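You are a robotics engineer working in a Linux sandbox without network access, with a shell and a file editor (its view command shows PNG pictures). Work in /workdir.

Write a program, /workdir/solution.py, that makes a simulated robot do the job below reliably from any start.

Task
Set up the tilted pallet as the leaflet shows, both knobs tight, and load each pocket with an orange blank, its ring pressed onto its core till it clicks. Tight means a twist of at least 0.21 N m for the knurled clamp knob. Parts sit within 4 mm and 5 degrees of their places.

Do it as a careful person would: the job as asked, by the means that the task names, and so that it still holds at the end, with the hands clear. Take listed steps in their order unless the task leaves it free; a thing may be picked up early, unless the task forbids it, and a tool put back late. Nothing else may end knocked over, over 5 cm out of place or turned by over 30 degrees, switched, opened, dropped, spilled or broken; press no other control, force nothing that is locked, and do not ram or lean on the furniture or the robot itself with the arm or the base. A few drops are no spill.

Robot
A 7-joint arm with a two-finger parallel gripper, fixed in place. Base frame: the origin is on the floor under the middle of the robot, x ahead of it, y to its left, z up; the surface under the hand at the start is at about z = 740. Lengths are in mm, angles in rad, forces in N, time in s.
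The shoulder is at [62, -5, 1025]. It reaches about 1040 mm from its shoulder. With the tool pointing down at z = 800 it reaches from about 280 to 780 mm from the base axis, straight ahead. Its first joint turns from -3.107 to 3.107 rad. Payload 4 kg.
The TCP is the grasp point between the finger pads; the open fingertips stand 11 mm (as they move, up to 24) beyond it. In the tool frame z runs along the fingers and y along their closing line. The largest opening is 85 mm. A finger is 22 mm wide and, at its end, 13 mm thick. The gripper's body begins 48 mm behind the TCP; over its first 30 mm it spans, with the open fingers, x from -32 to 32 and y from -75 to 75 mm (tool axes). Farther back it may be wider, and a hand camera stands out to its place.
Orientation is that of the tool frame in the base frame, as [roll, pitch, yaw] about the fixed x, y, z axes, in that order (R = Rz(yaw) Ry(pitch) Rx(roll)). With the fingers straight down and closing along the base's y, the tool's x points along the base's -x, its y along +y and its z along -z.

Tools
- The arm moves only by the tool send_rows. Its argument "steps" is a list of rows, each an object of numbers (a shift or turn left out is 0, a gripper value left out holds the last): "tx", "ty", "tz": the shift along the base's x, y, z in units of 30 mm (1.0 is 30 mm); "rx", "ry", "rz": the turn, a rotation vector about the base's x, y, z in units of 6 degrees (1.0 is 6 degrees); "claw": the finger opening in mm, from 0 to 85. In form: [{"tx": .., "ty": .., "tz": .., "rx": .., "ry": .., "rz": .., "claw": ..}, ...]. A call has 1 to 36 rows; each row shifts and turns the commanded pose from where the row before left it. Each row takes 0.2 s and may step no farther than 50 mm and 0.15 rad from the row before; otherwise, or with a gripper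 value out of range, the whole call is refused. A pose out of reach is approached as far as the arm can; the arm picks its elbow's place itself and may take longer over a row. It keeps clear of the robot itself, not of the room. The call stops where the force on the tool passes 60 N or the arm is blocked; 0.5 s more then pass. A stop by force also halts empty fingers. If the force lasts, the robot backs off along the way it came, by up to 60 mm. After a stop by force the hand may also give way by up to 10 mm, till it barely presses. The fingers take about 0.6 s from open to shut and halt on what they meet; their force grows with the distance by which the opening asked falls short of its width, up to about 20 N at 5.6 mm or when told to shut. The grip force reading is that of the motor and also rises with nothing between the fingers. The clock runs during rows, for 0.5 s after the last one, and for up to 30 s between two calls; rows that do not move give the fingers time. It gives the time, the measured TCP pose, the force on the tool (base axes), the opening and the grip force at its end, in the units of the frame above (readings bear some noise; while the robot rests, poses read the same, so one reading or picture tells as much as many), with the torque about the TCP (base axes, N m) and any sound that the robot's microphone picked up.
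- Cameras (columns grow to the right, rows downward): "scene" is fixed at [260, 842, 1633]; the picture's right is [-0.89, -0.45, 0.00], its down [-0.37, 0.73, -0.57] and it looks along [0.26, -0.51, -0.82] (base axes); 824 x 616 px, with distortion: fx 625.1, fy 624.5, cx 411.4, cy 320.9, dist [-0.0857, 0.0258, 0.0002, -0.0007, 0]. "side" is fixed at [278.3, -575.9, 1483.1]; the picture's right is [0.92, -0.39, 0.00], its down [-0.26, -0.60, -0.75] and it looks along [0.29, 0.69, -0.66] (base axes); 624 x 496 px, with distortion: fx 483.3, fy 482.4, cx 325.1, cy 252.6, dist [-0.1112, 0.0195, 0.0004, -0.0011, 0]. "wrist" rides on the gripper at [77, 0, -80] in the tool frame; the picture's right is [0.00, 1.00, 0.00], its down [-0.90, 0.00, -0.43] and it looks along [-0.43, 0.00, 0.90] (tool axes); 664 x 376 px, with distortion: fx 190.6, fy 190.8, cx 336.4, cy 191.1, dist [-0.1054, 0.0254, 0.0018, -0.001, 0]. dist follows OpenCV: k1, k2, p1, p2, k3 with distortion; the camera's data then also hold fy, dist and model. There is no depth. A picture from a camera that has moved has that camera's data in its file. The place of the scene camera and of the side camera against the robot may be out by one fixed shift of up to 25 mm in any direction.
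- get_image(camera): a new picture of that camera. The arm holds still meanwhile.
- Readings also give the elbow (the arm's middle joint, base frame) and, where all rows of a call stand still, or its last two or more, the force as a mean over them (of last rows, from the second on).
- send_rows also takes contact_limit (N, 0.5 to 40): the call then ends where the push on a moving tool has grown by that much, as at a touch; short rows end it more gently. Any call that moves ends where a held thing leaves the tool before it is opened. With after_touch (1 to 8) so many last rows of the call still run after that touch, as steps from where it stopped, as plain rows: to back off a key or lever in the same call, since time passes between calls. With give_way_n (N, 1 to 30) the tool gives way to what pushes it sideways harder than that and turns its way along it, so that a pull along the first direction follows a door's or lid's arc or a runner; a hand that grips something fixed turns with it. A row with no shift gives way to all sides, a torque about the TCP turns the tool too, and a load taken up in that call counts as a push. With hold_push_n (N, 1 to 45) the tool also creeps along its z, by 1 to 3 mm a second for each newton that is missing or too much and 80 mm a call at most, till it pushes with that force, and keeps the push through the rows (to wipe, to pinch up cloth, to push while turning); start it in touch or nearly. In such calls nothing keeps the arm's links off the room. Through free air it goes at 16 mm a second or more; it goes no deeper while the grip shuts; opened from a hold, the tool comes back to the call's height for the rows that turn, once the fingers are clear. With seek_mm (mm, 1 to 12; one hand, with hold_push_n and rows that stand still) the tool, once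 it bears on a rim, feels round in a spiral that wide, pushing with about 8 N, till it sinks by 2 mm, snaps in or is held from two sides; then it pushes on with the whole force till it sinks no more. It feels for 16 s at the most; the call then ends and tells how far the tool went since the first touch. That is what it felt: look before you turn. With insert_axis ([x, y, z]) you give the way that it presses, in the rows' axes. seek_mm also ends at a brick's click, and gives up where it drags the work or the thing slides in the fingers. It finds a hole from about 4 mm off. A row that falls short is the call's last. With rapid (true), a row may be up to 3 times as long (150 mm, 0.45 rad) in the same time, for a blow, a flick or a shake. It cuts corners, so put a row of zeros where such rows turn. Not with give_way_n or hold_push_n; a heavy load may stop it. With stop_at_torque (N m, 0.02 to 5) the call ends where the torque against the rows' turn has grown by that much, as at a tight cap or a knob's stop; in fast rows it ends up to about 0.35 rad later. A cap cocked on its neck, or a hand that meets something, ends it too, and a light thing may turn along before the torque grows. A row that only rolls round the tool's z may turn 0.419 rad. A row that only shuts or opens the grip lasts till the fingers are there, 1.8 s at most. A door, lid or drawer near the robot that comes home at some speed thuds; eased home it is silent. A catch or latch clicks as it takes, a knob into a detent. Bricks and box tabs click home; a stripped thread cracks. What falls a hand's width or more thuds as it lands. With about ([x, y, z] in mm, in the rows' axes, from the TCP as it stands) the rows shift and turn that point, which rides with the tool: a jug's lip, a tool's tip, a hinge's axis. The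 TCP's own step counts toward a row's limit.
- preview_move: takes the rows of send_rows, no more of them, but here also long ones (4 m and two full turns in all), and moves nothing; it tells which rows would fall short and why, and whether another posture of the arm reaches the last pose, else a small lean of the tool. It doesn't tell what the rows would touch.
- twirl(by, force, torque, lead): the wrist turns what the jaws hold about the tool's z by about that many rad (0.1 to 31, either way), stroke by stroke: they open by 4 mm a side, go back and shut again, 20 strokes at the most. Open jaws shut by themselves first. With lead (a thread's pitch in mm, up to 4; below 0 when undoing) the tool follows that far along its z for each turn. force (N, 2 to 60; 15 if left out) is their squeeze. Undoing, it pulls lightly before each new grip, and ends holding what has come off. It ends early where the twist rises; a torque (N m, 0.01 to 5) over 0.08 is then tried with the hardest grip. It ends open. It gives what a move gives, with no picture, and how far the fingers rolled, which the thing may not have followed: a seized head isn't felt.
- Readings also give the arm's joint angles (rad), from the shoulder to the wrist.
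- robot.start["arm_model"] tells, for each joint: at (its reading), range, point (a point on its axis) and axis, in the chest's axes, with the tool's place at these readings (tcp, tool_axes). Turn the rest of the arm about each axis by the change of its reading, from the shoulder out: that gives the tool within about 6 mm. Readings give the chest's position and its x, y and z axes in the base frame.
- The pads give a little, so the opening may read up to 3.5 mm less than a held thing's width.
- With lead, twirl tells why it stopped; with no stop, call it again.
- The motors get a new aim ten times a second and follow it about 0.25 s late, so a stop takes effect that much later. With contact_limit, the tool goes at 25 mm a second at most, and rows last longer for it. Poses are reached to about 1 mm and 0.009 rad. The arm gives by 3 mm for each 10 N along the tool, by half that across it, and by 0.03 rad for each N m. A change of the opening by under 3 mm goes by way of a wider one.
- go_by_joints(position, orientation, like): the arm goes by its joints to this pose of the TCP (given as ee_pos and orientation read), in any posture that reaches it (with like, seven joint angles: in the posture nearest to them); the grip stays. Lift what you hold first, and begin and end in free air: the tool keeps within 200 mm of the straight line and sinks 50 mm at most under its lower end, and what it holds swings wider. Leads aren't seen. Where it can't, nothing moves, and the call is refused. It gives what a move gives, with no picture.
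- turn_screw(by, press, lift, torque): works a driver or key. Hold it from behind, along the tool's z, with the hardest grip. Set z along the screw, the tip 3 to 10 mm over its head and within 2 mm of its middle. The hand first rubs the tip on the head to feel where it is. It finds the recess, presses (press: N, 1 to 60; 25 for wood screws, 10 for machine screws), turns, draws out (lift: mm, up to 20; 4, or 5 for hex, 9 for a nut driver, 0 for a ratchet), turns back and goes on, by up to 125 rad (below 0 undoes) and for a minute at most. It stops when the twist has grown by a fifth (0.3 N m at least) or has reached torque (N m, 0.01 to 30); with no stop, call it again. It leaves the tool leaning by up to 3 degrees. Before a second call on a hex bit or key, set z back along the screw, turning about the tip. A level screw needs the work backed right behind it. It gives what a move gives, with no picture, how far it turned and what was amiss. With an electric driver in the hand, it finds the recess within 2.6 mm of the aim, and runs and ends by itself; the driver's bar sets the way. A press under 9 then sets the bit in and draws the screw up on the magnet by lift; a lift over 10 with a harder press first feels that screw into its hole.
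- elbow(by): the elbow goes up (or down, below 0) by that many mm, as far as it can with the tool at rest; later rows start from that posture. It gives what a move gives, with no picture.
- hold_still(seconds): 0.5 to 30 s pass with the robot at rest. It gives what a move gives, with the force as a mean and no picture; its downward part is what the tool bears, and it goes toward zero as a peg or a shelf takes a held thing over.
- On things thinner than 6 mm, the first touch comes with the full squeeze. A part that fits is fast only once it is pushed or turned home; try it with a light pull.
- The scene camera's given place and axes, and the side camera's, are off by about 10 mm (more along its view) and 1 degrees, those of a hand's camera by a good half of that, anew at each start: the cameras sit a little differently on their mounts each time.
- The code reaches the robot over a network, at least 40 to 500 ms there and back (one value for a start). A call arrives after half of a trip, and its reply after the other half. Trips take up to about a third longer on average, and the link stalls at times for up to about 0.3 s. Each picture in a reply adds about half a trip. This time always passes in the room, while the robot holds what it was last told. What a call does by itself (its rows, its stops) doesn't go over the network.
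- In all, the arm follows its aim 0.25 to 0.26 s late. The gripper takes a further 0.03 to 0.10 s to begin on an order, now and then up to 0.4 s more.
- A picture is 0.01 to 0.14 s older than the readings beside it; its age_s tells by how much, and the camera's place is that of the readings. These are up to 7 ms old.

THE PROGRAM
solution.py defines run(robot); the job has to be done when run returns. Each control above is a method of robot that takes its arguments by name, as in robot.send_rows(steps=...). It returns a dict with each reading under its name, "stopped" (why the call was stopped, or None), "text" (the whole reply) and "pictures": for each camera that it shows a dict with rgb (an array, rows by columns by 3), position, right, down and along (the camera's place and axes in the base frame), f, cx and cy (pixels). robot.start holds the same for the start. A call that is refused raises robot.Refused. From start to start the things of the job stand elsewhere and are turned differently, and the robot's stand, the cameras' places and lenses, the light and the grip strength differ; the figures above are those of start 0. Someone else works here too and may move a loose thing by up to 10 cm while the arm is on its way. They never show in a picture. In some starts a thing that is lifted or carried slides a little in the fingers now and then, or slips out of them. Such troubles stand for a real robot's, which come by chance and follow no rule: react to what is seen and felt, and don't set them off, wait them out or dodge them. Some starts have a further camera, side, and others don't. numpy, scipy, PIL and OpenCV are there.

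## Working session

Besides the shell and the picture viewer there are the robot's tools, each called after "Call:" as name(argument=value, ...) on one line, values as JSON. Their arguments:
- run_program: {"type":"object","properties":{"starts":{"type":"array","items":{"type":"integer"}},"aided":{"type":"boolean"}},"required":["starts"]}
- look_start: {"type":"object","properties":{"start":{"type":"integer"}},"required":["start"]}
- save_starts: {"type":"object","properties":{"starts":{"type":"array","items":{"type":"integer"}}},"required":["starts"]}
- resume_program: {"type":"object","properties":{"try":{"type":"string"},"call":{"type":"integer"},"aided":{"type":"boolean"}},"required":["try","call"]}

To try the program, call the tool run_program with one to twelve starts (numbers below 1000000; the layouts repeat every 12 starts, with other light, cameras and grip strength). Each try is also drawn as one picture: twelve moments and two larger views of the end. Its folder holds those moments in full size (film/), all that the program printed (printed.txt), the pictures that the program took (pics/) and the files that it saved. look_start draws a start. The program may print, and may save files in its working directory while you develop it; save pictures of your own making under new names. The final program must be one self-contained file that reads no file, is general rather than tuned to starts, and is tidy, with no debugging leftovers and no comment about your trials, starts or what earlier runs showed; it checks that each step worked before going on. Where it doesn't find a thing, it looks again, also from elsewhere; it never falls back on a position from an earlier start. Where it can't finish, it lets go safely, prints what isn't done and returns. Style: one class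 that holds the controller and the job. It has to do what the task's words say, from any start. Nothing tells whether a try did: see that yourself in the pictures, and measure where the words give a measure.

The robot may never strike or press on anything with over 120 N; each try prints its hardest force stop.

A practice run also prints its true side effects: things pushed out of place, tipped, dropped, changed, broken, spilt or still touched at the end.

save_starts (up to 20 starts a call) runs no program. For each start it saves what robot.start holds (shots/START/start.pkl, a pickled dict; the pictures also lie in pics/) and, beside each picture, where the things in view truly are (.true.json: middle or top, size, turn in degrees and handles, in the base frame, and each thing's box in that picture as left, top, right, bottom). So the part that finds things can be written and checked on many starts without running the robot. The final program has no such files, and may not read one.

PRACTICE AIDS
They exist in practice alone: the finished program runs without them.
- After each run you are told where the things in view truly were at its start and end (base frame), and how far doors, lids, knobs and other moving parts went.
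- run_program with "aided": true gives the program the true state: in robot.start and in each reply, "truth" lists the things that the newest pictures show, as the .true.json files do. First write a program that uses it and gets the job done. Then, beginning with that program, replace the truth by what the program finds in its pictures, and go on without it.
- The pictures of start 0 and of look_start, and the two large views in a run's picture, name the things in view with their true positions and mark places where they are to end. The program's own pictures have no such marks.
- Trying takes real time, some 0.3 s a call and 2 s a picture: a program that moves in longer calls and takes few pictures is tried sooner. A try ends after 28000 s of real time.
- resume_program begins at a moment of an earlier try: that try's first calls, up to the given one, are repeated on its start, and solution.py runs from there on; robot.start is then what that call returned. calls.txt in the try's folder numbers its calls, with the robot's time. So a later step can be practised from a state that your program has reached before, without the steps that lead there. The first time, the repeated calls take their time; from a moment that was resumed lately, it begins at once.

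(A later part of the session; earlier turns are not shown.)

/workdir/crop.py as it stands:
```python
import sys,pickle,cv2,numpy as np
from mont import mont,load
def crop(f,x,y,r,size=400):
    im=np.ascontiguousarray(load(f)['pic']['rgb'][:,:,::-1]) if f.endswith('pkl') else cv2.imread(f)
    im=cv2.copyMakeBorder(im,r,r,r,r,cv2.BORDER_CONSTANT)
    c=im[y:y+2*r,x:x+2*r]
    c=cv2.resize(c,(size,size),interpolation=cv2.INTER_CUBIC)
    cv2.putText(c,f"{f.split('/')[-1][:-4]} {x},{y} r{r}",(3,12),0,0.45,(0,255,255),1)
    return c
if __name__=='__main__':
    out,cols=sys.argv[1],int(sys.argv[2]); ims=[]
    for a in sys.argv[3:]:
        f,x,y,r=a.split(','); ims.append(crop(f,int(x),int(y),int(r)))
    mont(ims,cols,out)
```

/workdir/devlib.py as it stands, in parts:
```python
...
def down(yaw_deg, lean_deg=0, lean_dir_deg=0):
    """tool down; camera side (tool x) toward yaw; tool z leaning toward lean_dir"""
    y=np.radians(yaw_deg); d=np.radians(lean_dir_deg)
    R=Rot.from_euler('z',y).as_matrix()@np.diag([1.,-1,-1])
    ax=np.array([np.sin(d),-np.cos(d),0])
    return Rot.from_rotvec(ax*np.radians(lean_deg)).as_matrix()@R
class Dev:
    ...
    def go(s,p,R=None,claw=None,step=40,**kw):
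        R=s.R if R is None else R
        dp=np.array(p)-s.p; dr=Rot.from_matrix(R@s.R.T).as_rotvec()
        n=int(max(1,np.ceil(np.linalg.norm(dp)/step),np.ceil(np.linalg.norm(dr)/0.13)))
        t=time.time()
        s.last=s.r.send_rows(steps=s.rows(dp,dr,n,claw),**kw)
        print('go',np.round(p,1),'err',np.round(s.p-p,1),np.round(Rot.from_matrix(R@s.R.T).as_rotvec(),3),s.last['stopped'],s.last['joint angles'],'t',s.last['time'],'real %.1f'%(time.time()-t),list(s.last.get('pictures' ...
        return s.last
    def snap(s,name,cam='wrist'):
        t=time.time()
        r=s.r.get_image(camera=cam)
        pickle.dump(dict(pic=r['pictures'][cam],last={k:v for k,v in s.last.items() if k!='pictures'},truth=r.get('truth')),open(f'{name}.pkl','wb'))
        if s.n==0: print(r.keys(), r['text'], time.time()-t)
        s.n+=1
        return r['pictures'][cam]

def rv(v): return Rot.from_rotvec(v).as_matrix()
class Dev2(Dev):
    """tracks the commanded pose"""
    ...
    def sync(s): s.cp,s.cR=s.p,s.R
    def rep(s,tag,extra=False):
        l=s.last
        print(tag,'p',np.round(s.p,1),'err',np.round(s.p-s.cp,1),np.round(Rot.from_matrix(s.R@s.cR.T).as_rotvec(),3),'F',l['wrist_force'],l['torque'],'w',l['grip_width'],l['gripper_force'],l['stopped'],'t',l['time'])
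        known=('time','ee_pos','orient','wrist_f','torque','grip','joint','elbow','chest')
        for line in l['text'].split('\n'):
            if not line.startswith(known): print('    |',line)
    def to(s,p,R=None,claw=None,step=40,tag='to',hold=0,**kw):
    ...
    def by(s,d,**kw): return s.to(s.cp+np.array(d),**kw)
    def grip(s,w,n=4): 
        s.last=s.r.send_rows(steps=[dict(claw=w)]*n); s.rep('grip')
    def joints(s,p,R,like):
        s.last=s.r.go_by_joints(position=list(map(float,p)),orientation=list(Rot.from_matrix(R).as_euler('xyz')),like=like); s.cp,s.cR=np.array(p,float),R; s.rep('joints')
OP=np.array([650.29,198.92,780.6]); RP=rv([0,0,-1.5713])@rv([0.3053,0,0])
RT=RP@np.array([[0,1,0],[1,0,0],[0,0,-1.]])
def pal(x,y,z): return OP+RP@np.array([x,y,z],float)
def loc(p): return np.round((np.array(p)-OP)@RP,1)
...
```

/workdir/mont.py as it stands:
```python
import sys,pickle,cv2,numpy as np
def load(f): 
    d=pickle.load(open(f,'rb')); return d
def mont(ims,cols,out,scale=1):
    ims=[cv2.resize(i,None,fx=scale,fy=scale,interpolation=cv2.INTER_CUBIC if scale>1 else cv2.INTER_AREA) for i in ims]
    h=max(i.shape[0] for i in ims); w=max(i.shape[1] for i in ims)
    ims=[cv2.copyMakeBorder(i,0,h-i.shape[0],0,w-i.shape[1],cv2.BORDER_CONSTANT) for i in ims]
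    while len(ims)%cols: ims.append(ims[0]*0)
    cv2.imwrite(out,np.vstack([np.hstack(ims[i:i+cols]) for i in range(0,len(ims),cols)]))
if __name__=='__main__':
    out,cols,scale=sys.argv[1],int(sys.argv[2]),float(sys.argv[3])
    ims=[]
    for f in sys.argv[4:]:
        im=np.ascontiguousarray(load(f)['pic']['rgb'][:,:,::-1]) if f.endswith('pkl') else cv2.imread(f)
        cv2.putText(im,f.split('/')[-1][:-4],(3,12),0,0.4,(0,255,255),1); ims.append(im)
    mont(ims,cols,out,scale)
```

```bash
cd /workdir; head -42 runs/005_start0/printed.txt | grep -v '^    | st\|^to p.*None' | cut -c1-160; D=runs/005_start0; python3 mont.py v/m.png 3 1 $D/c{2,3,4,5,6,7}.pkl;  python3 crop.py v/m2.png 3 $D/c0.pkl,336,250,60 $D/c4s.pkl,290,370,130 $D/c7s.pkl,280,370,150; python3 mont.py v/m.png 1 1 v/m.png v/m2.png
```

```text
    | mean force: [-2.98, 2.53, 4.09]
[122.2  32.8  57.2]
grip p [664.3  76.8 843.9] err [ 0.   0.1 -1.1] [ 0.002 -0.     0.001] F [0.4, 0.0, 0.5] [0.02, 0.01, -0.01] w 29.9 0.0 None t 84.4
    | mean force: [-0.06, -0.15, 0.13]
grip p [657.9  76.9 863.5] err [ 0.2  0.5 -3.3] [-0.003  0.     0.001] F [0.0, -0.7, -0.1] [-0.01, -0.02, -0.02] w 18.1 0.1 None t 87.2
    | mean force: [0.02, -0.14, 0.1]
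to p [699.1 108.  822.8] err [-2.4 -0.9  5.1] [-0.003  0.001  0.001] F [-0.5, 0.7, 0.1] [0.03, 0.01, -0.01] w 18.1 0.1 stopped in row 7: the force on the tool c
[90.9 59.3 25.6]
to p [594.8 108.9 790.1] err [-1.7 -0.   5.5] [-0.003  0.001  0.001] F [-1.0, -0.5, -0.3] [0.01, 0.01, 0.02] w 18.1 0.0 stopped in row 9: the force on the tool 
[ 90.  -50.   25.7]
to p [595.2 288.5 790.4] err [-1.4 -0.4  5.8] [0.005 0.001 0.   ] F [-0.4, 0.2, 0.3] [-0.02, -0.01, 0.01] w 18.5 0.1 stopped in row 10: the force on the tool ch
[-89.6 -49.6  25.9]
to p [700.3 290.  822.9] err [-1.2  1.1  5.2] [-0.003  0.    -0.001] F [0.2, -0.2, 0.2] [-0.01, -0.01, 0.01] w 18.0 0.0 stopped in row 11: the force on the tool
[-91.1  60.4  25.3]
grip p [660.9  75.6 854.9] err [ 0.2 -0.8 -2.4] [-0.003 -0.002 -0.001] F [-0.7, 0.9, -0.1] [0.01, -0.04, 0.0] w 0.2 15.7 None t 114.2
    | mean force: [-0.16, 0.04, 0.21]
to p [665.3  76.3 842. ] err [-2.9 -0.1  8.6] [-0.003 -0.001 -0.001] F [-0.1, 0.1, 0.8] [-0.01, -0.01, 0.01] w 0.2 15.2 stopped in row 8: the force on the tool 
[122.6  32.8  54. ]
grip p [674.8 -18.4 768.1] err [ 0.8 -1.4  0.1] [-0.    -0.004 -0.   ] F [0.4, 0.4, 0.3] [-0.01, 0.02, 0.0] w 17.9 19.8 None t 125.1
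    | mean force: [-0.02, -0.01, 0.08]
```

View /workdir/v/m.png

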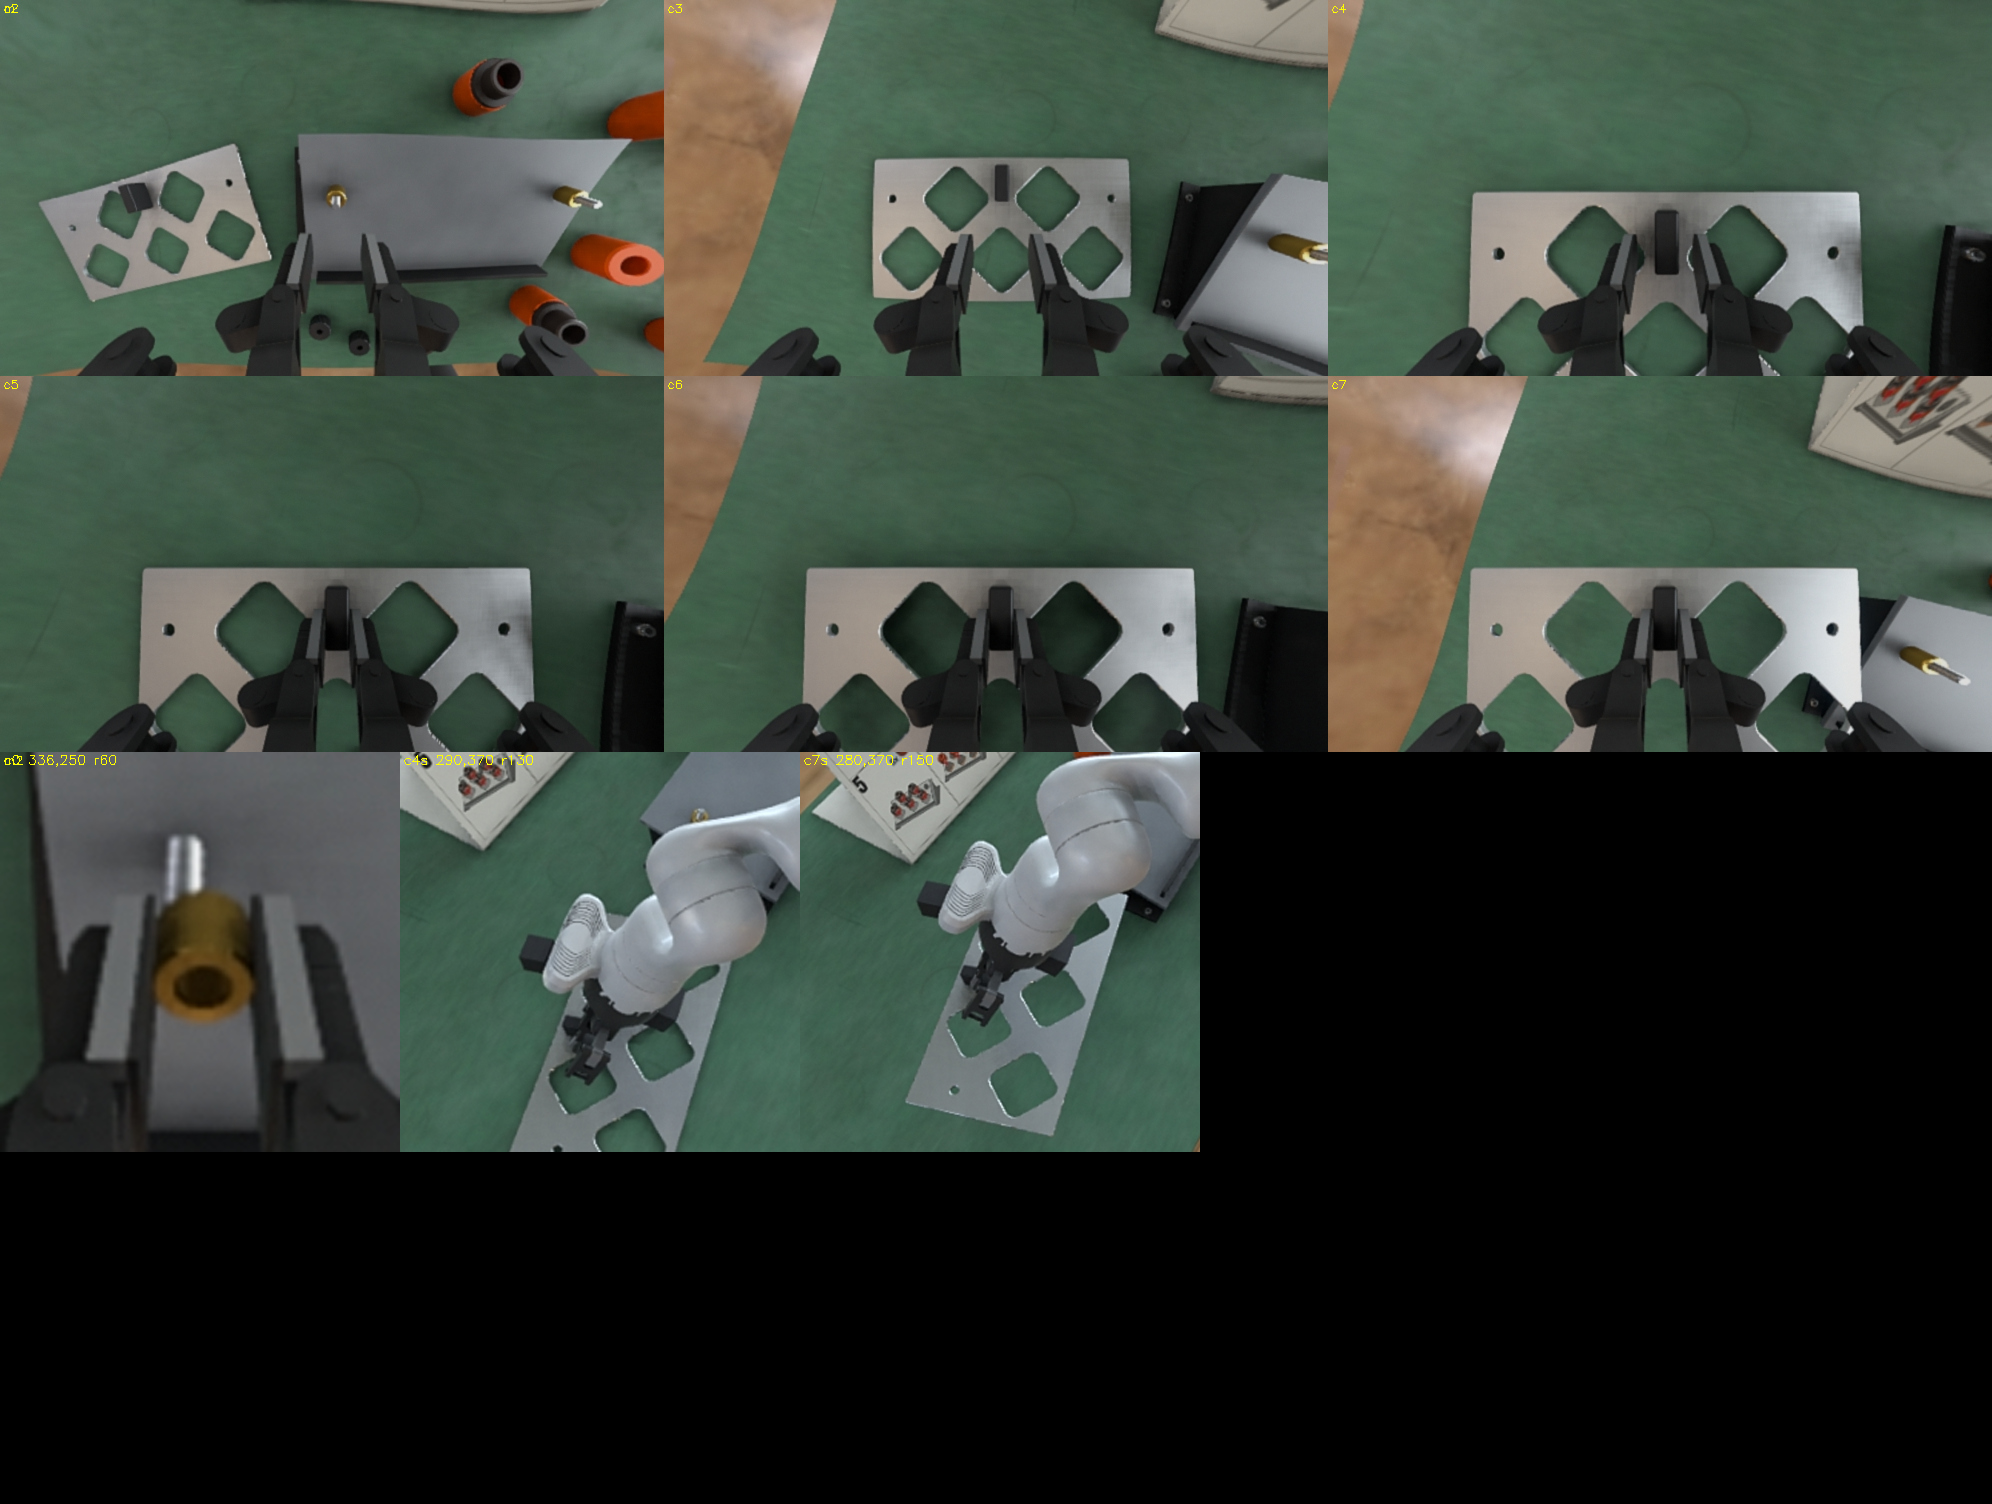

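```bash
cd /workdir; tail -3 runs/005_start0/calls.txt; head -3 runs/005_start0/calls.txt; wc -l runs/00[45]*/calls.txt; sed -i 's/^OP=np.array(\[650.29,198.92,780.6\])/OP=np.array([649.9,198.92,781.85])/' devlib.py
cat > solution.py <<'EOF'
import sys,os
sys.path.insert(0,'/workdir')
from devlib import *
def run(robot):
    d=Dev2(robot)
    yaw=-75.4; Rq=rv([0,0,np.radians(yaw)]); oq=np.array([624.75,566.25,740])
    Rg=down(yaw+90,28,yaw+90); t=(np.array([656.6,575.6,775.4])-oq)@Rq; t[0]=0
    R=RP@Rq.T@Rg
    at=lambda z: pal(*(t+[0,0,z]))
    d.by([0,0,40]); d.to(at(80),R); d.snap('d0')
    d.to(at(34),R,hold=2); d.by([0,0,0]); print(loc(d.p)-t); d.snap('d1')
    d.to(at(10),step=1.5,contact_limit=4); print(loc(d.p)-t); d.snap('d2')
    d.by([0,0,0],hold=4,hold_push_n=8,seek_mm=4,insert_axis=list(-N)); print(loc(d.p)-t); d.snap('d3')
    d.grip(30); d.to(at(100)); d.snap('d4')
    d.to([490,344,900],down(60),claw=48); d.to([490,344,769]); d.snap('e0'); d.grip(0); d.snap('e1'); d.by([0,0,110],hold=3)
    d.to(pal(-122.5,33,100),RT); d.snap('e2'); d.to(pal(-122.5,33,29+29+3),RT,hold=2); print(loc(d.p)); d.snap('e3')
    d.to(pal(-122.5,33,45),step=1,contact_limit=3); print(loc(d.p)); d.snap('e4')
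    for k in range(4):
        d.last=robot.twirl(by=6.28 if k==0 else 25,force=15,torque=0.3,lead=1.25); d.sync(); d.rep('twirl'); print(loc(d.p)); d.snap('f%d'%k)
        if 'twist' in d.last['text']: break
EOF
```

```text
97 158.6 s send_rows
98 158.8 s get_image
99 159.2 s get_image
1 9.3 s go_by_joints
2 10.8 s send_rows
3 11.7 s send_rows
  54 runs/004_start0/calls.txt
  99 runs/005_start0/calls.txt
 153 total
```

```bash
cd /workdir; sed -n 48,55p runs/004_start0/calls.txt; echo; sed -n 48,57p runs/005_start0/calls.txt; head -3 runs/005_start0/printed.txt | cut -c1-250
```

```text
48 75.8 s get_image
49 79.4 s send_rows
50 79.7 s get_image
51 81.3 s send_rows
52 81.6 s get_image
53 86.4 s send_rows
54 86.6 s get_image

48 72.1 s get_image
49 76.4 s send_rows
50 76.6 s get_image
51 78.3 s send_rows
52 78.4 s get_image
53 79.8 s send_rows
54 81.5 s send_rows
55 84.4 s send_rows
56 85.4 s send_rows
57 87.2 s send_rows
to p [664.3  76.7 845. ] err [ 0.6  0.4 -0.5] [ 0.006 -0.004  0.   ] F [-3.7, 3.1, 4.6] [0.1, 0.06, 0.07] w 18.0 20.1 None t 81.5
    | mean force: [-2.98, 2.53, 4.09]
[122.2  32.8  57.2]
```

Call:
resume_program(try="runs/005_start0", call=98, aided=true)

```text
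start 0: the program ran to its end; ended at 412 s after 33 calls; force stops 1, the hardest at 60 N; side effects: none; picture: runs/006_start0/film.png
truly, at the start (base frame, mm): pocket plate middle [625.0, 566.0, 754.0], turned -75.0 degrees; brass spacer middle [503.0, 152.0, 748.0], turned 5.0 degrees; brass spacer middle [674.0, -17.0, 748.0], turned 161.0 degrees; orange cored blank middle [500.0, 218.0, 766.0], turned 179.0 degrees; orange cored blank middle [769.0, -60.0, 766.0], turned 77.0 degrees; orange cored blank middle [473.0, -151.0, 766.0], turned 56.0 degrees; orange cored blank middle [510.0, 37.0, 766.0], turned -170.0 degrees; orange cored blank middle [798.0, 150.0, 766.0], turned -177.0 degrees; knurled clamp knob middle [490.0, 344.0, 750.0], turned 133.0 degrees; knurled clamp knob middle [463.0, 290.0, 750.0], turned 7.0 degrees; orange blank ring middle [745.0, -148.0, 756.0], turned -125.0 degrees; orange blank ring middle [587.0, -47.0, 756.0], turned -71.0 degrees; orange blank ring middle [724.0, -283.0, 756.0], turned 33.0 degrees; orange blank ring middle [617.0, -213.0, 756.0], turned 158.0 degrees; orange blank ring middle [470.0, -241.0, 756.0], turned 7.0 degrees
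truly, at the end (base frame, mm): pocket plate middle [635.0, 572.0, 754.0], turned -75.0 degrees; brass spacer middle [679.0, 78.0, 799.0], turned -95.0 degrees; brass spacer middle [668.0, -12.0, 748.0], turned 161.0 degrees; orange cored blank middle [500.0, 218.0, 766.0], turned 179.0 degrees; orange cored blank middle [769.0, -60.0, 766.0], turned 77.0 degrees; orange cored blank middle [473.0, -151.0, 766.0], turned 56.0 degrees; orange cored blank middle [510.0, 37.0, 766.0], turned -170.0 degrees; orange cored blank middle [798.0, 150.0, 766.0], turned -177.0 degrees; knurled clamp knob middle [593.0, 282.0, 775.0], turned -141.0 degrees; knurled clamp knob middle [463.0, 290.0, 750.0], turned 7.0 degrees; orange blank ring middle [745.0, -148.0, 756.0], turned -125.0 degrees; orange blank ring middle [587.0, -47.0, 756.0], turned -71.0 degrees; orange blank ring middle [724.0, -283.0, 756.0], turned 33.0 degrees; orange blank ring middle [617.0, -213.0, 756.0], turned 158.0 degrees; orange blank ring middle [470.0, -241.0, 756.0], turned 7.0 degrees; leaflet middle [997.0, 222.0, 873.0], turned -93.0 degrees
7.2 342.1 873.4] err [-2.8 -1.9 -5.6] [-0.011  0.     0.005] F [-0.2, -0.2, -0.6] [0.0, 0.01, -0.01] w 29.4 19.8 None t 220.3
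    | mean force: [-0.17, -0.14, 0.19]
    | stops so far: 1, the hardest at 60 N
to p [649.1 317.5 881.4] err [-2.3 -3.9 -5.7] [-0.005  0.008  0.004] F [-0.3, -1.3, 0.6] [0.07, -0.01, 0.01] w 29.4 20.0 None t 223.0
    | stops so far: 1, the hardest at 60 N
to p [660.5 316.1 843.2] err [-2.6 -5.3 -6.7] [-0.01   0.008  0.004] F [0.1, 0.8, 0.1] [0.02, 0.02, 0.0] w 29.4 20.0 None t 224.7
    | mean force: [-0.05, 0.09, -0.65]
    | stops so far: 1, the hardest at 60 N
[-117.2   28.5   55.3]
to p [662.3 317.9 841.3] err [-5.6 -3.5  6.6] [-0.008  0.008  0.005] F [-0.5, -1.2, 0.7] [-0.03, -0.03, 0.03] w 29.4 19.9 stopped in row 7: the force on the tool changed by as much as was asked; the commanded pose now lies on the row's line, as far along as the tool got t 227.1
    | stops so far: 1, the hardest at 60 N
    | stopped in row 7: the force on the tool changed by as much as was asked; the commanded pose now lies on the row's line, as far along as the tool got
[-119.    29.6   53. ]
twirl p [661.8 319.1 838.2] err [0. 0. 0.] [0. 0. 0.] F [-0.8, 0.9, -0.3] [-0.01, 0.0, 0.09] w 7.7 19.4 the grip shut on nothing t 248.6
    | mean force: [-1.03, 1.92, 0.02]
    | stops so far: 1, the hardest at 60 N
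    | fingers rolled: 2.618
    | strokes: 2
    | stopped: the grip shut on nothing
[-120.2   28.2   50.2]
twirl p [667.5 321.4 839. ] err [0. 0. 0.] [0. 0. 0.] F [-0.2, 0.4, -0.3] [0.04, 0.0, -0.02] w 14.1 0.0 None t 312.0
    | mean force: [-0.14, -0.13, -0.18]
    | stops so far: 1, the hardest at 60 N
    | fingers rolled: 7.522
    | strokes: 6
[-122.5   33.9   49.2]
twirl p [665.9 322.6 839.1] err [0. 0. 0.] [0. 0. 0.] F [-0.1, -0.4, 0.0] [-0.01, 0.02, 0.01] w 14.1 0.0 it turns too hard, or the strokes slip, at about 0.23 N m t 385.5
    | mean force: [-0.05, -0.4, -0.2]
    | stops so far: 1, the hardest at 60 N
    | fingers rolled: 8.308
    | strokes: 7
    | stopped: it turns too hard, or the strokes slip, at about 0.23 N m
[-123.7   32.4   49.8]
twirl p [666.4 321.5 838.4] err [0. 0. 0.] [0. 0. 0.] F [0.3, 0.8, -0.2] [-0.01, -0.01, 0.03] w 14.1 0.1 it turns too hard, or the strokes slip, at about 0.25 N m t 411.7
    | mean force: [-0.02, 0.03, -0.2]
    | stops so far: 1, the hardest at 60 N
    | fingers rolled: 2.094
    | strokes: 4
    | stopped: it turns too hard, or the strokes slip, at about 0.25 N m
[-122.6   32.7   49. ]
```

```bash
cd /workdir; cat >> devlib.py <<'EOF'
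class Dev3(Dev2):
    quiet=False
    def rep(s,tag,extra=False):
        if tag in('to','grip') and not s.last['stopped']: return
        l=s.last
        print(tag,'loc',loc(s.p),'F',np.round(np.array(l['wrist_force'])@RP,1),l['torque'],'w',l['grip_width'],l['gripper_force'],'t',l['time'])
        known=('time','ee_pos','orient','wrist_f','torque','grip','joint','elbow','chest')
        for line in l['text'].split('\n'):
            if not line.startswith(known): print('    |',line[:90])
    def exact(s,p,R=None,tol=0.6,**kw):
        R=s.cR if R is None else R
        s.to(p,R,**kw)
        for i in range(6):
            e=s.p-p; a=Rot.from_matrix(s.R@R.T).as_rotvec()
            if np.linalg.norm(e)<tol and np.linalg.norm(a)<0.006: break
            s.cp=s.cp+0.8*e; s.cR=rv(0.8*a)@s.cR
            s.to(p,R)
        print('exact',i,np.round(s.p-p,1),np.round(Rot.from_matrix(s.R@R.T).as_rotvec(),3))
    def seek(s,f=8,mm=4):
        s.by([0,0,0],hold=4,hold_push_n=f,seek_mm=mm,insert_axis=list(-N),tag='seek')
def spacer(d,xy,yaw,sx):
    d.to([*xy,880],down(yaw),claw=36); d.exact(np.array([*xy,768])); d.grip(0); d.by([0,0,110])
    d.to(pal(sx,33,100),RT); d.exact(pal(sx,33,28+29+3),RT); d.to(pal(sx,33,24),step=1.5,contact_limit=3,tag='sp')
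    if loc(d.p)[2]>31: d.seek()
    d.grip(30); d.to(pal(sx,33,100),RT)
def plate(d):
    yaw=-75.4; Rq=rv([0,0,np.radians(yaw)]); oq=np.array([624.75,566.25,740])
    Rg=down(yaw+90,28,yaw+90); h=oq+Rq@[0,45,12]
    d.to(h-Rg[:,2]*(24+90),Rg,claw=34); d.exact(h-Rg[:,2]*24); d.grip(0)
    t=(d.p-oq)@Rq; t[0]=0; R=RP@Rq.T@d.R; print('t',t)
    d.by([0,0,130],step=20)
    at=lambda z: pal(*(t+[0,0,z]))
    d.to(at(80),R); d.snap('d0')
    d.exact(at(32),R); d.snap('d1')
    d.to(at(10),step=1.5,contact_limit=4,tag='pl'); print(loc(d.p)-t); d.snap('d2')
    if (loc(d.p)-t)[2]>19: d.seek(); print(loc(d.p)-t); d.snap('d3')
    d.grip(30); d.to(at(100),R); d.snap('d4')
EOF
cat > solution.py <<'EOF'
import sys,os
sys.path.insert(0,'/workdir')
from devlib import *
def run(robot):
    d=Dev3(robot)
    d.joints([560,-130,1000],down(0),[0,0.4,0,1.5,0,1.2,0])
    spacer(d,(503,152),90,-122.5); spacer(d,(674,-17),-90,122.5); plate(d)
    for xy,sx,off in (((490,344),-122.5,0),((463,290),122.5,2.5)):
        d.to([*xy,900],down(60),claw=48); d.exact(np.array([*xy,769])); d.snap('e0'); d.grip(0); d.snap('e1'); d.by([0,0,130],hold=3,tag='lift')
        d.to(pal(sx,33,100),RT); d.snap('e2'); d.exact(pal(sx+off,33,29+29+3),RT); d.snap('e3')
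        d.to(pal(sx+off,33,45),step=1,contact_limit=3,tag='knob'); d.snap('e4')
        if off: d.seek(6,4)
        for k in range(4):
            d.last=robot.twirl(by=6.28 if k==0 else 25,force=15,torque=0.3,lead=1.25); d.sync(); d.rep('twirl'); print(d.last['joint angles']); d.snap('f%d'%k)
            if d.last['stopped']: break
        d.to(pal(sx,33,110)); d.to(pal(sx,33,110),RT); d.snap('g')
    # core, ring
    d.to([510,37,900],down(0),claw=56); d.exact(np.array([510,37,740+38+23])); d.snap('h0'); d.grip(0); d.by([0,0,130],hold=3,tag='lift'); d.snap('h1')
    d.to(pal(0,-33,120),RT); d.exact(pal(0,-33,61+23)); d.snap('h2'); d.to(pal(0,-33,55),step=1.5,contact_limit=4,tag='core'); d.grip(50); d.to(pal(0,-33,120),RT); d.snap('h3')
    d.to([587,-47,920],down(0),claw=76); d.exact(np.array([587,-47,740+10+20])); d.snap('i0'); d.grip(0); d.by([0,0,150],hold=3,tag='lift'); d.snap('i1')
    d.to(pal(0,-34,130),RT); d.exact(pal(0,-34,30+56)); d.snap('i2'); d.to(pal(0,-34,55),step=1,contact_limit=4,tag='ring'); d.snap('i3')
    for f in (10,20,30,40):
        d.by([0,0,0],hold=8,hold_push_n=f,tag='push%d'%f)
        if 'click' in d.last['text']: break
    d.snap('i4'); d.grip(70); d.to(pal(0,-33,130),RT); d.snap('i5'); d.snap('i5s','scene')
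EOF
```

```text
(no output)
```

Call:
run_program(starts=[0], aided=true)

```text
start 0: the program ran to its end; ended at 678 s after 175 calls; force stops 0; side effects: none; picture: runs/007_start0/film.png
truly, at the start (base frame, mm): pocket plate middle [625.0, 566.0, 754.0], turned -75.0 degrees; brass spacer middle [503.0, 152.0, 748.0], turned 5.0 degrees; brass spacer middle [674.0, -17.0, 748.0], turned 161.0 degrees; orange cored blank middle [500.0, 218.0, 766.0], turned 179.0 degrees; orange cored blank middle [769.0, -60.0, 766.0], turned 77.0 degrees; orange cored blank middle [473.0, -151.0, 766.0], turned 56.0 degrees; orange cored blank middle [510.0, 37.0, 766.0], turned -170.0 degrees; orange cored blank middle [798.0, 150.0, 766.0], turned -177.0 degrees; knurled clamp knob middle [490.0, 344.0, 750.0], turned 133.0 degrees; knurled clamp knob middle [463.0, 290.0, 750.0], turned 7.0 degrees; orange blank ring middle [745.0, -148.0, 756.0], turned -125.0 degrees; orange blank ring middle [587.0, -47.0, 756.0], turned -71.0 degrees; orange blank ring middle [724.0, -283.0, 756.0], turned 33.0 degrees; orange blank ring middle [617.0, -213.0, 756.0], turned 158.0 degrees; orange blank ring middle [470.0, -241.0, 756.0], turned 7.0 degrees
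truly, at the end (base frame, mm): pocket plate middle [641.0, 199.0, 811.0], turned -90.0 degrees; brass spacer middle [679.0, 322.0, 799.0], turned -86.0 degrees; brass spacer middle [679.0, 78.0, 799.0], turned -108.0 degrees; orange cored blank middle [500.0, 218.0, 766.0], turned 179.0 degrees; orange cored blank middle [769.0, -60.0, 766.0], turned 77.0 degrees; orange cored blank middle [473.0, -151.0, 766.0], turned 56.0 degrees; orange cored blank middle [611.0, 200.0, 797.0], turned -171.0 degrees; orange cored blank middle [798.0, 150.0, 766.0], turned -177.0 degrees; knurled clamp knob middle [673.0, 322.0, 820.0], turned 57.0 degrees; knurled clamp knob middle [673.0, 78.0, 820.0], turned -76.0 degrees; orange blank ring middle [745.0, -148.0, 756.0], turned -125.0 degrees; orange blank ring middle [603.0, 200.0, 823.0], turned -74.0 degrees; orange blank ring middle [724.0, -283.0, 756.0], turned 33.0 degrees; orange blank ring middle [617.0, -213.0, 756.0], turned 158.0 degrees; orange blank ring middle [470.0, -241.0, 756.0], turned 7.0 degrees; leaflet middle [997.0, 222.0, 873.0], turned -93.0 degrees
409.9
    | mean force: [-2.42, 0.58, 5.21]
    | the tool went since the first touch: [1.4, 3.4, -0.9]
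    | stopped in row 5: it sank and bears again, or is held from two sides; the commanded pose i
twirl loc [121.   33.8  55.7] F [-0.1  0.4 -0.5] [0.02, 0.05, 0.01] w 44.8 0.1 t 432.6
    | mean force: [-0.21, -0.52, -0.15]
    | fingers rolled: 6.283
    | strokes: 3
[0.609, 0.838, 0.817, 1.562, -0.846, 0.777, -2.634]
twirl loc [121.1  33.5  52.9] F [-0.2 -0.   0.6] [-0.01, -0.03, 0.0] w 44.8 0.1 t 504.3
    | mean force: [-0.2, -0.14, -0.14]
    | fingers rolled: 15.882
    | strokes: 6
[0.623, 0.852, 0.845, 1.571, -0.892, 0.78, -2.78]
twirl loc [119.7  33.1  50.4] F [ 0.  -0.5  0.3] [0.01, 0.0, 0.02] w 44.8 0.0 t 576.1
    | mean force: [0.13, -0.4, 0.0]
    | fingers rolled: 15.708
    | strokes: 6
[0.642, 0.867, 0.866, 1.566, -0.894, 0.784, -2.796]
twirl loc [121.   33.3  50.5] F [ 0.1 -0.5  0.3] [0.03, 0.0, 0.0] w 44.8 0.0 t 597.2
    | mean force: [0.0, -0.14, -0.04]
    | fingers rolled: 0.017
    | strokes: 2
    | stopped: the twist at the wrist rose to the torque asked for
[0.229, 0.728, 0.134, 1.552, -0.094, 0.565, -0.408]
exact 5 [-0.3 -0.3  0.2] [-0.004 -0.     0.002]
lift loc [162.3 -87.3 183.5] F [0.2 0.2 0.6] [0.0, -0.03, 0.01] w 36.0 19.4 t 613.3
    | mean force: [-0.24, 0.08, 0.4]
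exact 5 [-0.6  0.4 -0.2] [0.008 0.001 0.001]
core loc [ -0.5 -33.3  61.6] F [ 0.4 -0.8  0. ] [-0.01, 0.02, 0.01] w 35.8 19.6 t 628.5
    | stopped in row 19: the force on the tool changed by as much as was asked; the commanded po
exact 5 [-0.6  0.1  0.4] [-0.001 -0.002 -0.   ]
lift loc [248.  -20.1 153.3] F [ 0.4  0.  -0. ] [-0.02, -0.02, -0.02] w 55.0 20.0 t 645.3
    | mean force: [-0.12, -0.06, 0.58]
exact 5 [ 0.6  0.7 -0.2] [-0.001  0.    -0.002]
ring loc [  0.  -33.2  66.8] F [ 0.  -0.3  0.3] [0.02, 0.0, 0.0] w 55.0 19.8 t 662.0
    | heard: snap
    | stopped in row 23: the force on the tool changed by as much as was asked; the commanded po
push10 loc [ -0.2 -32.8  66.8] F [ 1.3 -2.   9.3] [-0.03, 0.06, 0.02] w 55.0 19.6 t 664.8
    | mean force: [-5.32, -1.06, 8.13]
push20 loc [ -0.2 -32.7  66.7] F [ 2.  -5.5 18.8] [-0.09, 0.08, -0.02] w 55.0 19.3 t 667.4
    | mean force: [-10.37, -1.76, 16.37]
push30 loc [ -0.5 -29.6  40.3] F [ 1.5 -2.1 22.3] [-0.07, 0.16, 0.02] w 55.0 19.6 t 669.9
    | mean force: [-7.36, -2.08, 16.4]
push40 loc [ -0.5 -29.6  40.2] F [ 4.6 -6.9 39.8] [-0.15, 0.35, -0.01] w 55.0 19.5 t 672.5
    | mean force: [-17.2, -4.75, 34.75]
```

```bash
cd /workdir; head -62 runs/007_start0/printed.txt | grep -v '^    | stopped in row\|^exact' | cut -c1-130; D=runs/007_start0; python3 mont.py v/m.png 3 1 $D/{d0,d1,d4,e1,e3,g,h1,h2,h3,i1,i2,i5}.pkl
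```

```text
joints loc [328.8 -20.  235.4] F [-0.5  0.3  0.5] [0.02, -0.01, 0.01] w 85.1 0.0 t 9.3
sp loc [-122.4   32.8   54.6] F [-1.1 -0.8 -0.4] [0.01, 0.01, 0.02] w 18.0 19.9 t 29.0
seek loc [-123.7   32.7   25.7] F [5.1 2.2 7.8] [-0.1, -0.06, -0.07] w 18.0 19.6 t 47.9
    | mean force: [-3.0, 0.91, 6.35]
    | the tool went since the first touch: [0.4, 1.2, -2.1]
sp loc [121.5  33.1  37.2] F [-1.7 -0.4 -0.3] [0.05, 0.03, 0.02] w 17.9 19.4 t 75.6
seek loc [119.9  35.3  24.7] F [ 8.5 -6.6  9.7] [-0.05, 0.11, -0.02] w 17.9 20.3 t 93.5
    | mean force: [-3.97, -0.26, 6.47]
    | the tool went since the first touch: [2.8, 1.6, -2.5]
t [ 0.         33.60371264 33.3       ]
dict_keys(['stopped', 'text', 'taken', 'truth', 'pictures']) taken 2.356971502304077
pl loc [ 0.  33.7 49.4] F [-1.  -1.2 -2.8] [-0.08, -0.1, -0.02] w 14.1 20.1 t 124.1
[ 0.          0.09628736 16.1       ]
lift loc [-142.9 -119.8  158.1] F [-1.  -1.3 -0.3] [0.01, 0.01, -0.05] w 30.0 19.5 t 142.9
    | mean force: [-0.35, -0.06, 0.53]
knob loc [-123.1   33.    57.5] F [-0.8  2.  -1.4] [0.12, -0.04, 0.07] w 29.5 19.6 t 151.6
twirl loc [-123.1   33.3   56.4] F [0.2 0.2 0. ] [-0.03, -0.04, -0.02] w 44.7 0.1 t 183.9
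    | mean force: [0.08, -0.11, -0.2]
    | fingers rolled: 6.283
    | strokes: 4
[0.607, 0.89, 0.093, 1.175, 0.129, 0.82, -0.641]
twirl loc [-123.2   33.3   54.3] F [-0.6 -0.7 -0.1] [-0.05, 0.01, 0.02] w 44.7 0.0 t 246.0
    | mean force: [-0.01, 0.04, -0.01]
    | fingers rolled: 15.184
    | strokes: 6
[0.895, 0.983, 0.74, 1.18, -0.572, 0.909, -2.819]
twirl loc [-123.2   33.8   52.3] F [ 0.5 -0.4 -1.3] [0.02, 0.0, 0.02] w 44.7 0.1 t 318.6
    | mean force: [-0.13, 0.04, 0.01]
    | fingers rolled: 15.708
    | strokes: 6
[0.902, 0.99, 0.749, 1.178, -0.578, 0.909, -2.826]
twirl loc [-123.7   33.    53.1] F [-0.4  0.3  0.1] [0.0, 0.0, -0.03] w 44.7 0.0 t 371.5
    | mean force: [0.05, 0.03, -0.06]
    | fingers rolled: 4.381
    | strokes: 5
    | stopped: the twist at the wrist rose to the torque asked for
[0.389, 0.935, -0.372, 1.159, 0.611, 0.904, 1.353]
lift loc [ -90.9 -142.1  165.4] F [-0.1 -0.  -0.4] [-0.01, 0.01, -0.01] w 29.7 19.0 t 388.5
    | mean force: [0.12, -0.28, 0.25]
knob loc [124.5  33.2  58.1] F [-0.1 -0.4  0.8] [0.01, 0.03, 0.01] w 29.7 19.6 t 399.6
seek loc [121.   34.4  56.8] F [-0.3 -0.6  0.2] [0.0, -0.03, 0.0] w 29.7 19.3 t 409.9
    | mean force: [-2.42, 0.58, 5.21]
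    | the tool went since the first touch: [1.4, 3.4, -0.9]
twirl loc [121.   33.8  55.7] F [-0.1  0.4 -0.5] [0.02, 0.05, 0.01] w 44.8 0.1 t 432.6
    | mean force: [-0.21, -0.52, -0.15]
    | fingers rolled: 6.283
```

View /workdir/v/m.png

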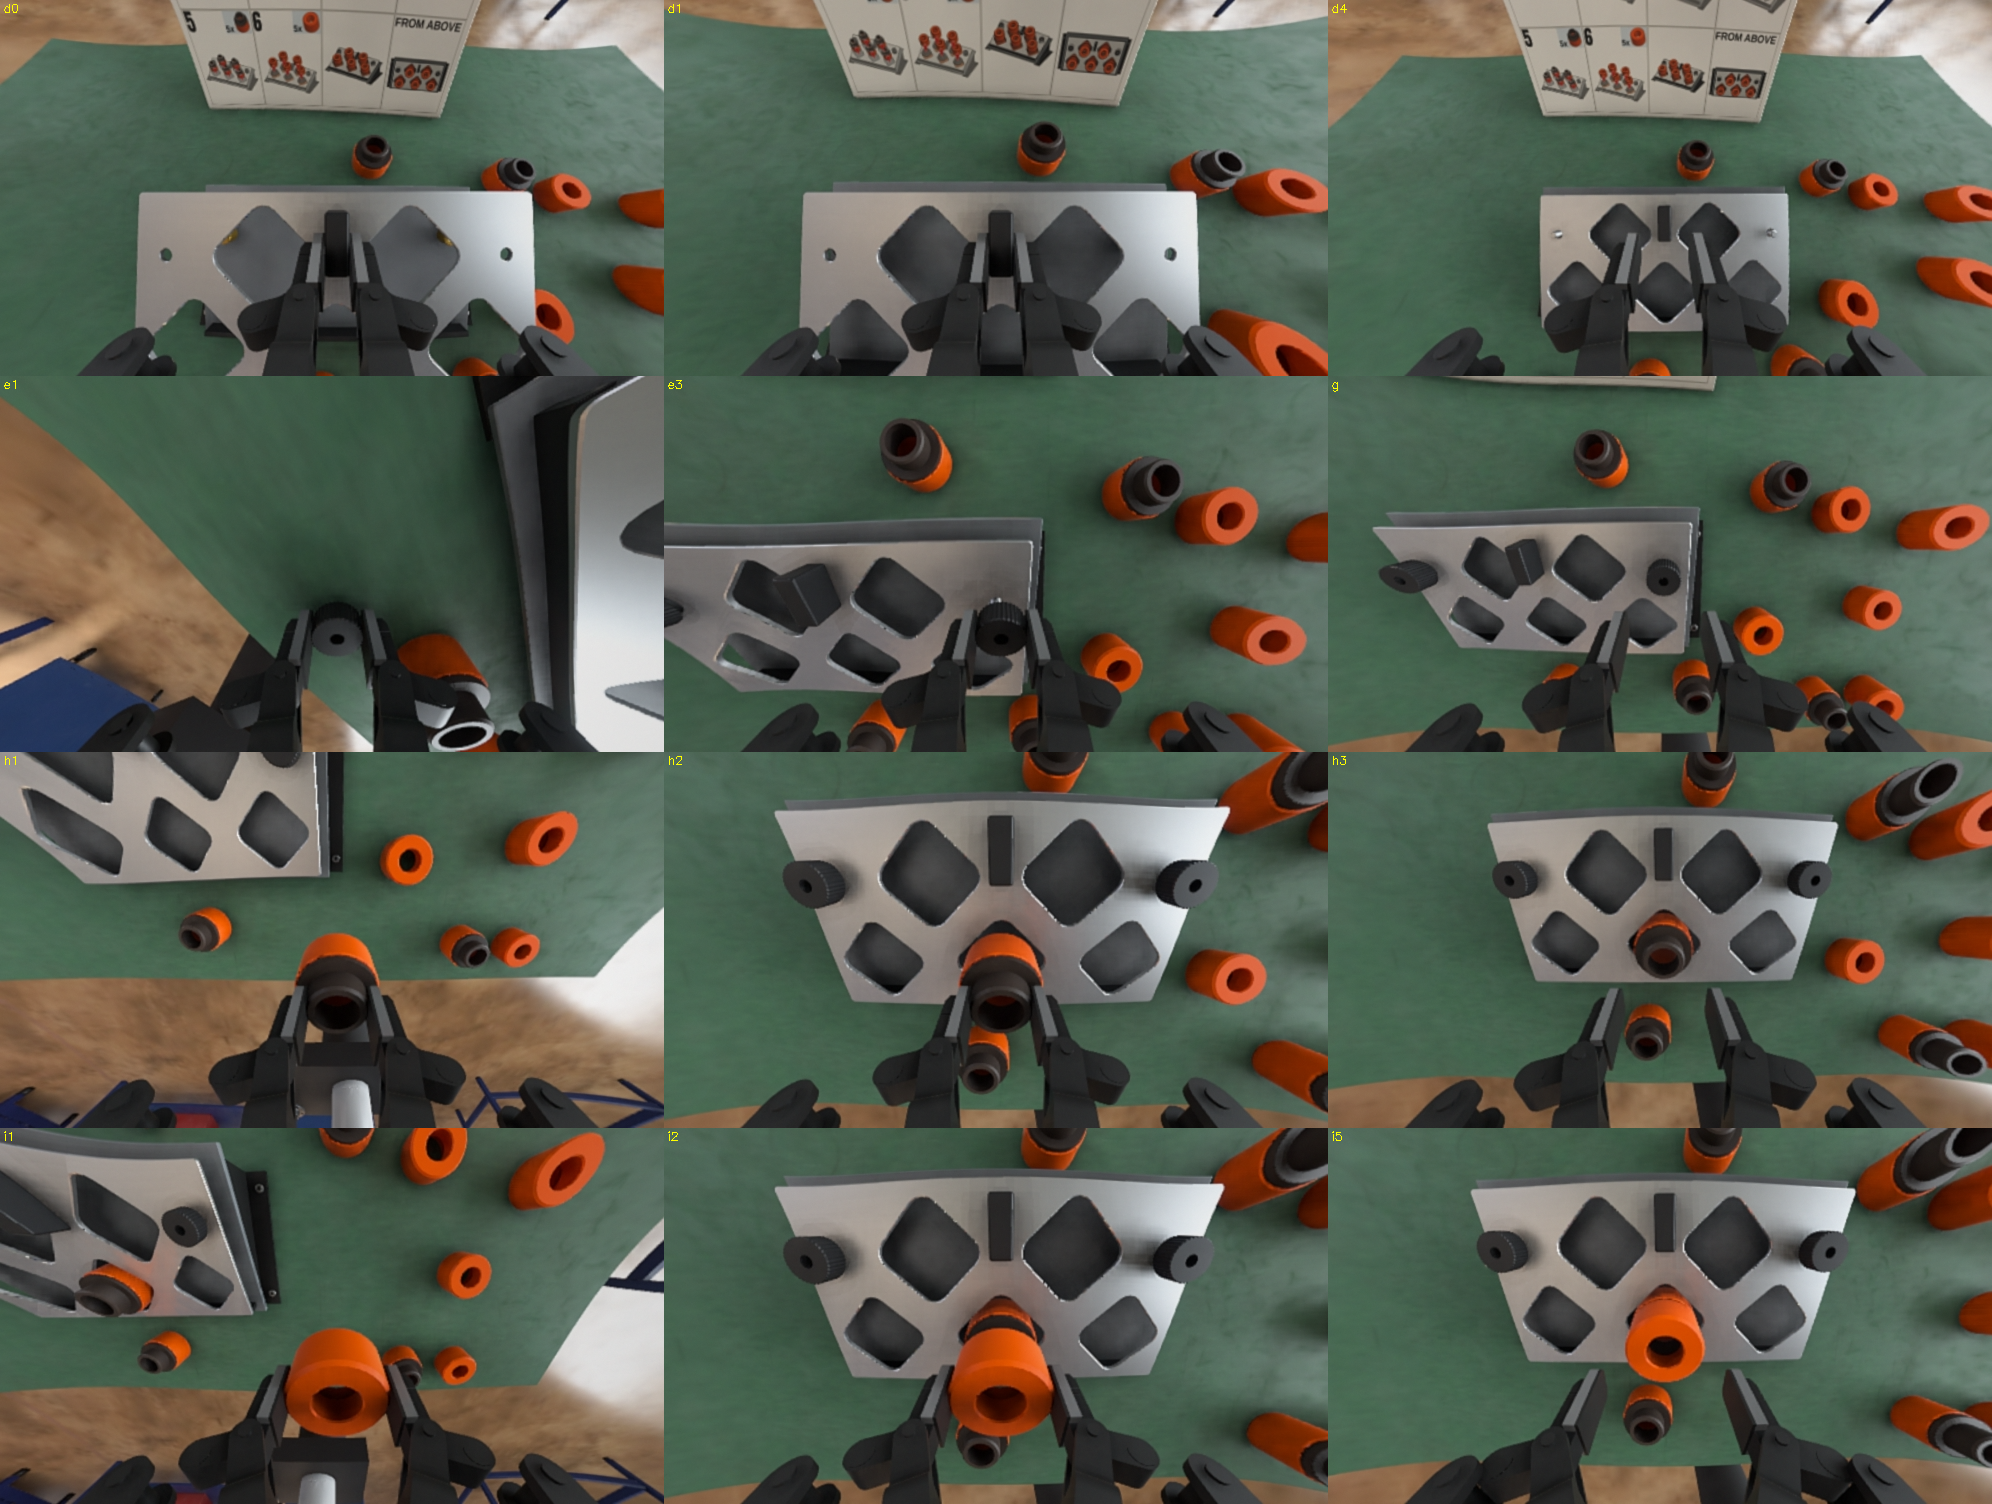

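```bash
cd /workdir; cat > solution.py <<'EOF'
import sys,os
sys.path.insert(0,'/workdir')
from devlib import *
def run(robot):
    d=Dev2(robot); d.rep=lambda *a,**k:None; d.n=1
    for i,az in enumerate((20,-25,65)):
        a=np.radians(az); p=np.array([60+540*np.cos(a),540*np.sin(a),1060]); R=down(az,25,az)
        if i==0:
            q=d.p; q[2]=1100; d.to(q); d.joints(p+[0,0,40],R,[a,0.2,0,1.5,0,1.0,0])
        if i==2: d.to([60+540*np.cos(.35),540*np.sin(.35),1060],down(20,25,20))
        d.to(p,R,hold=1); d.snap(f's{i}')
    print(d.last['joint angles'])
EOF
```

```text
(no output)
```

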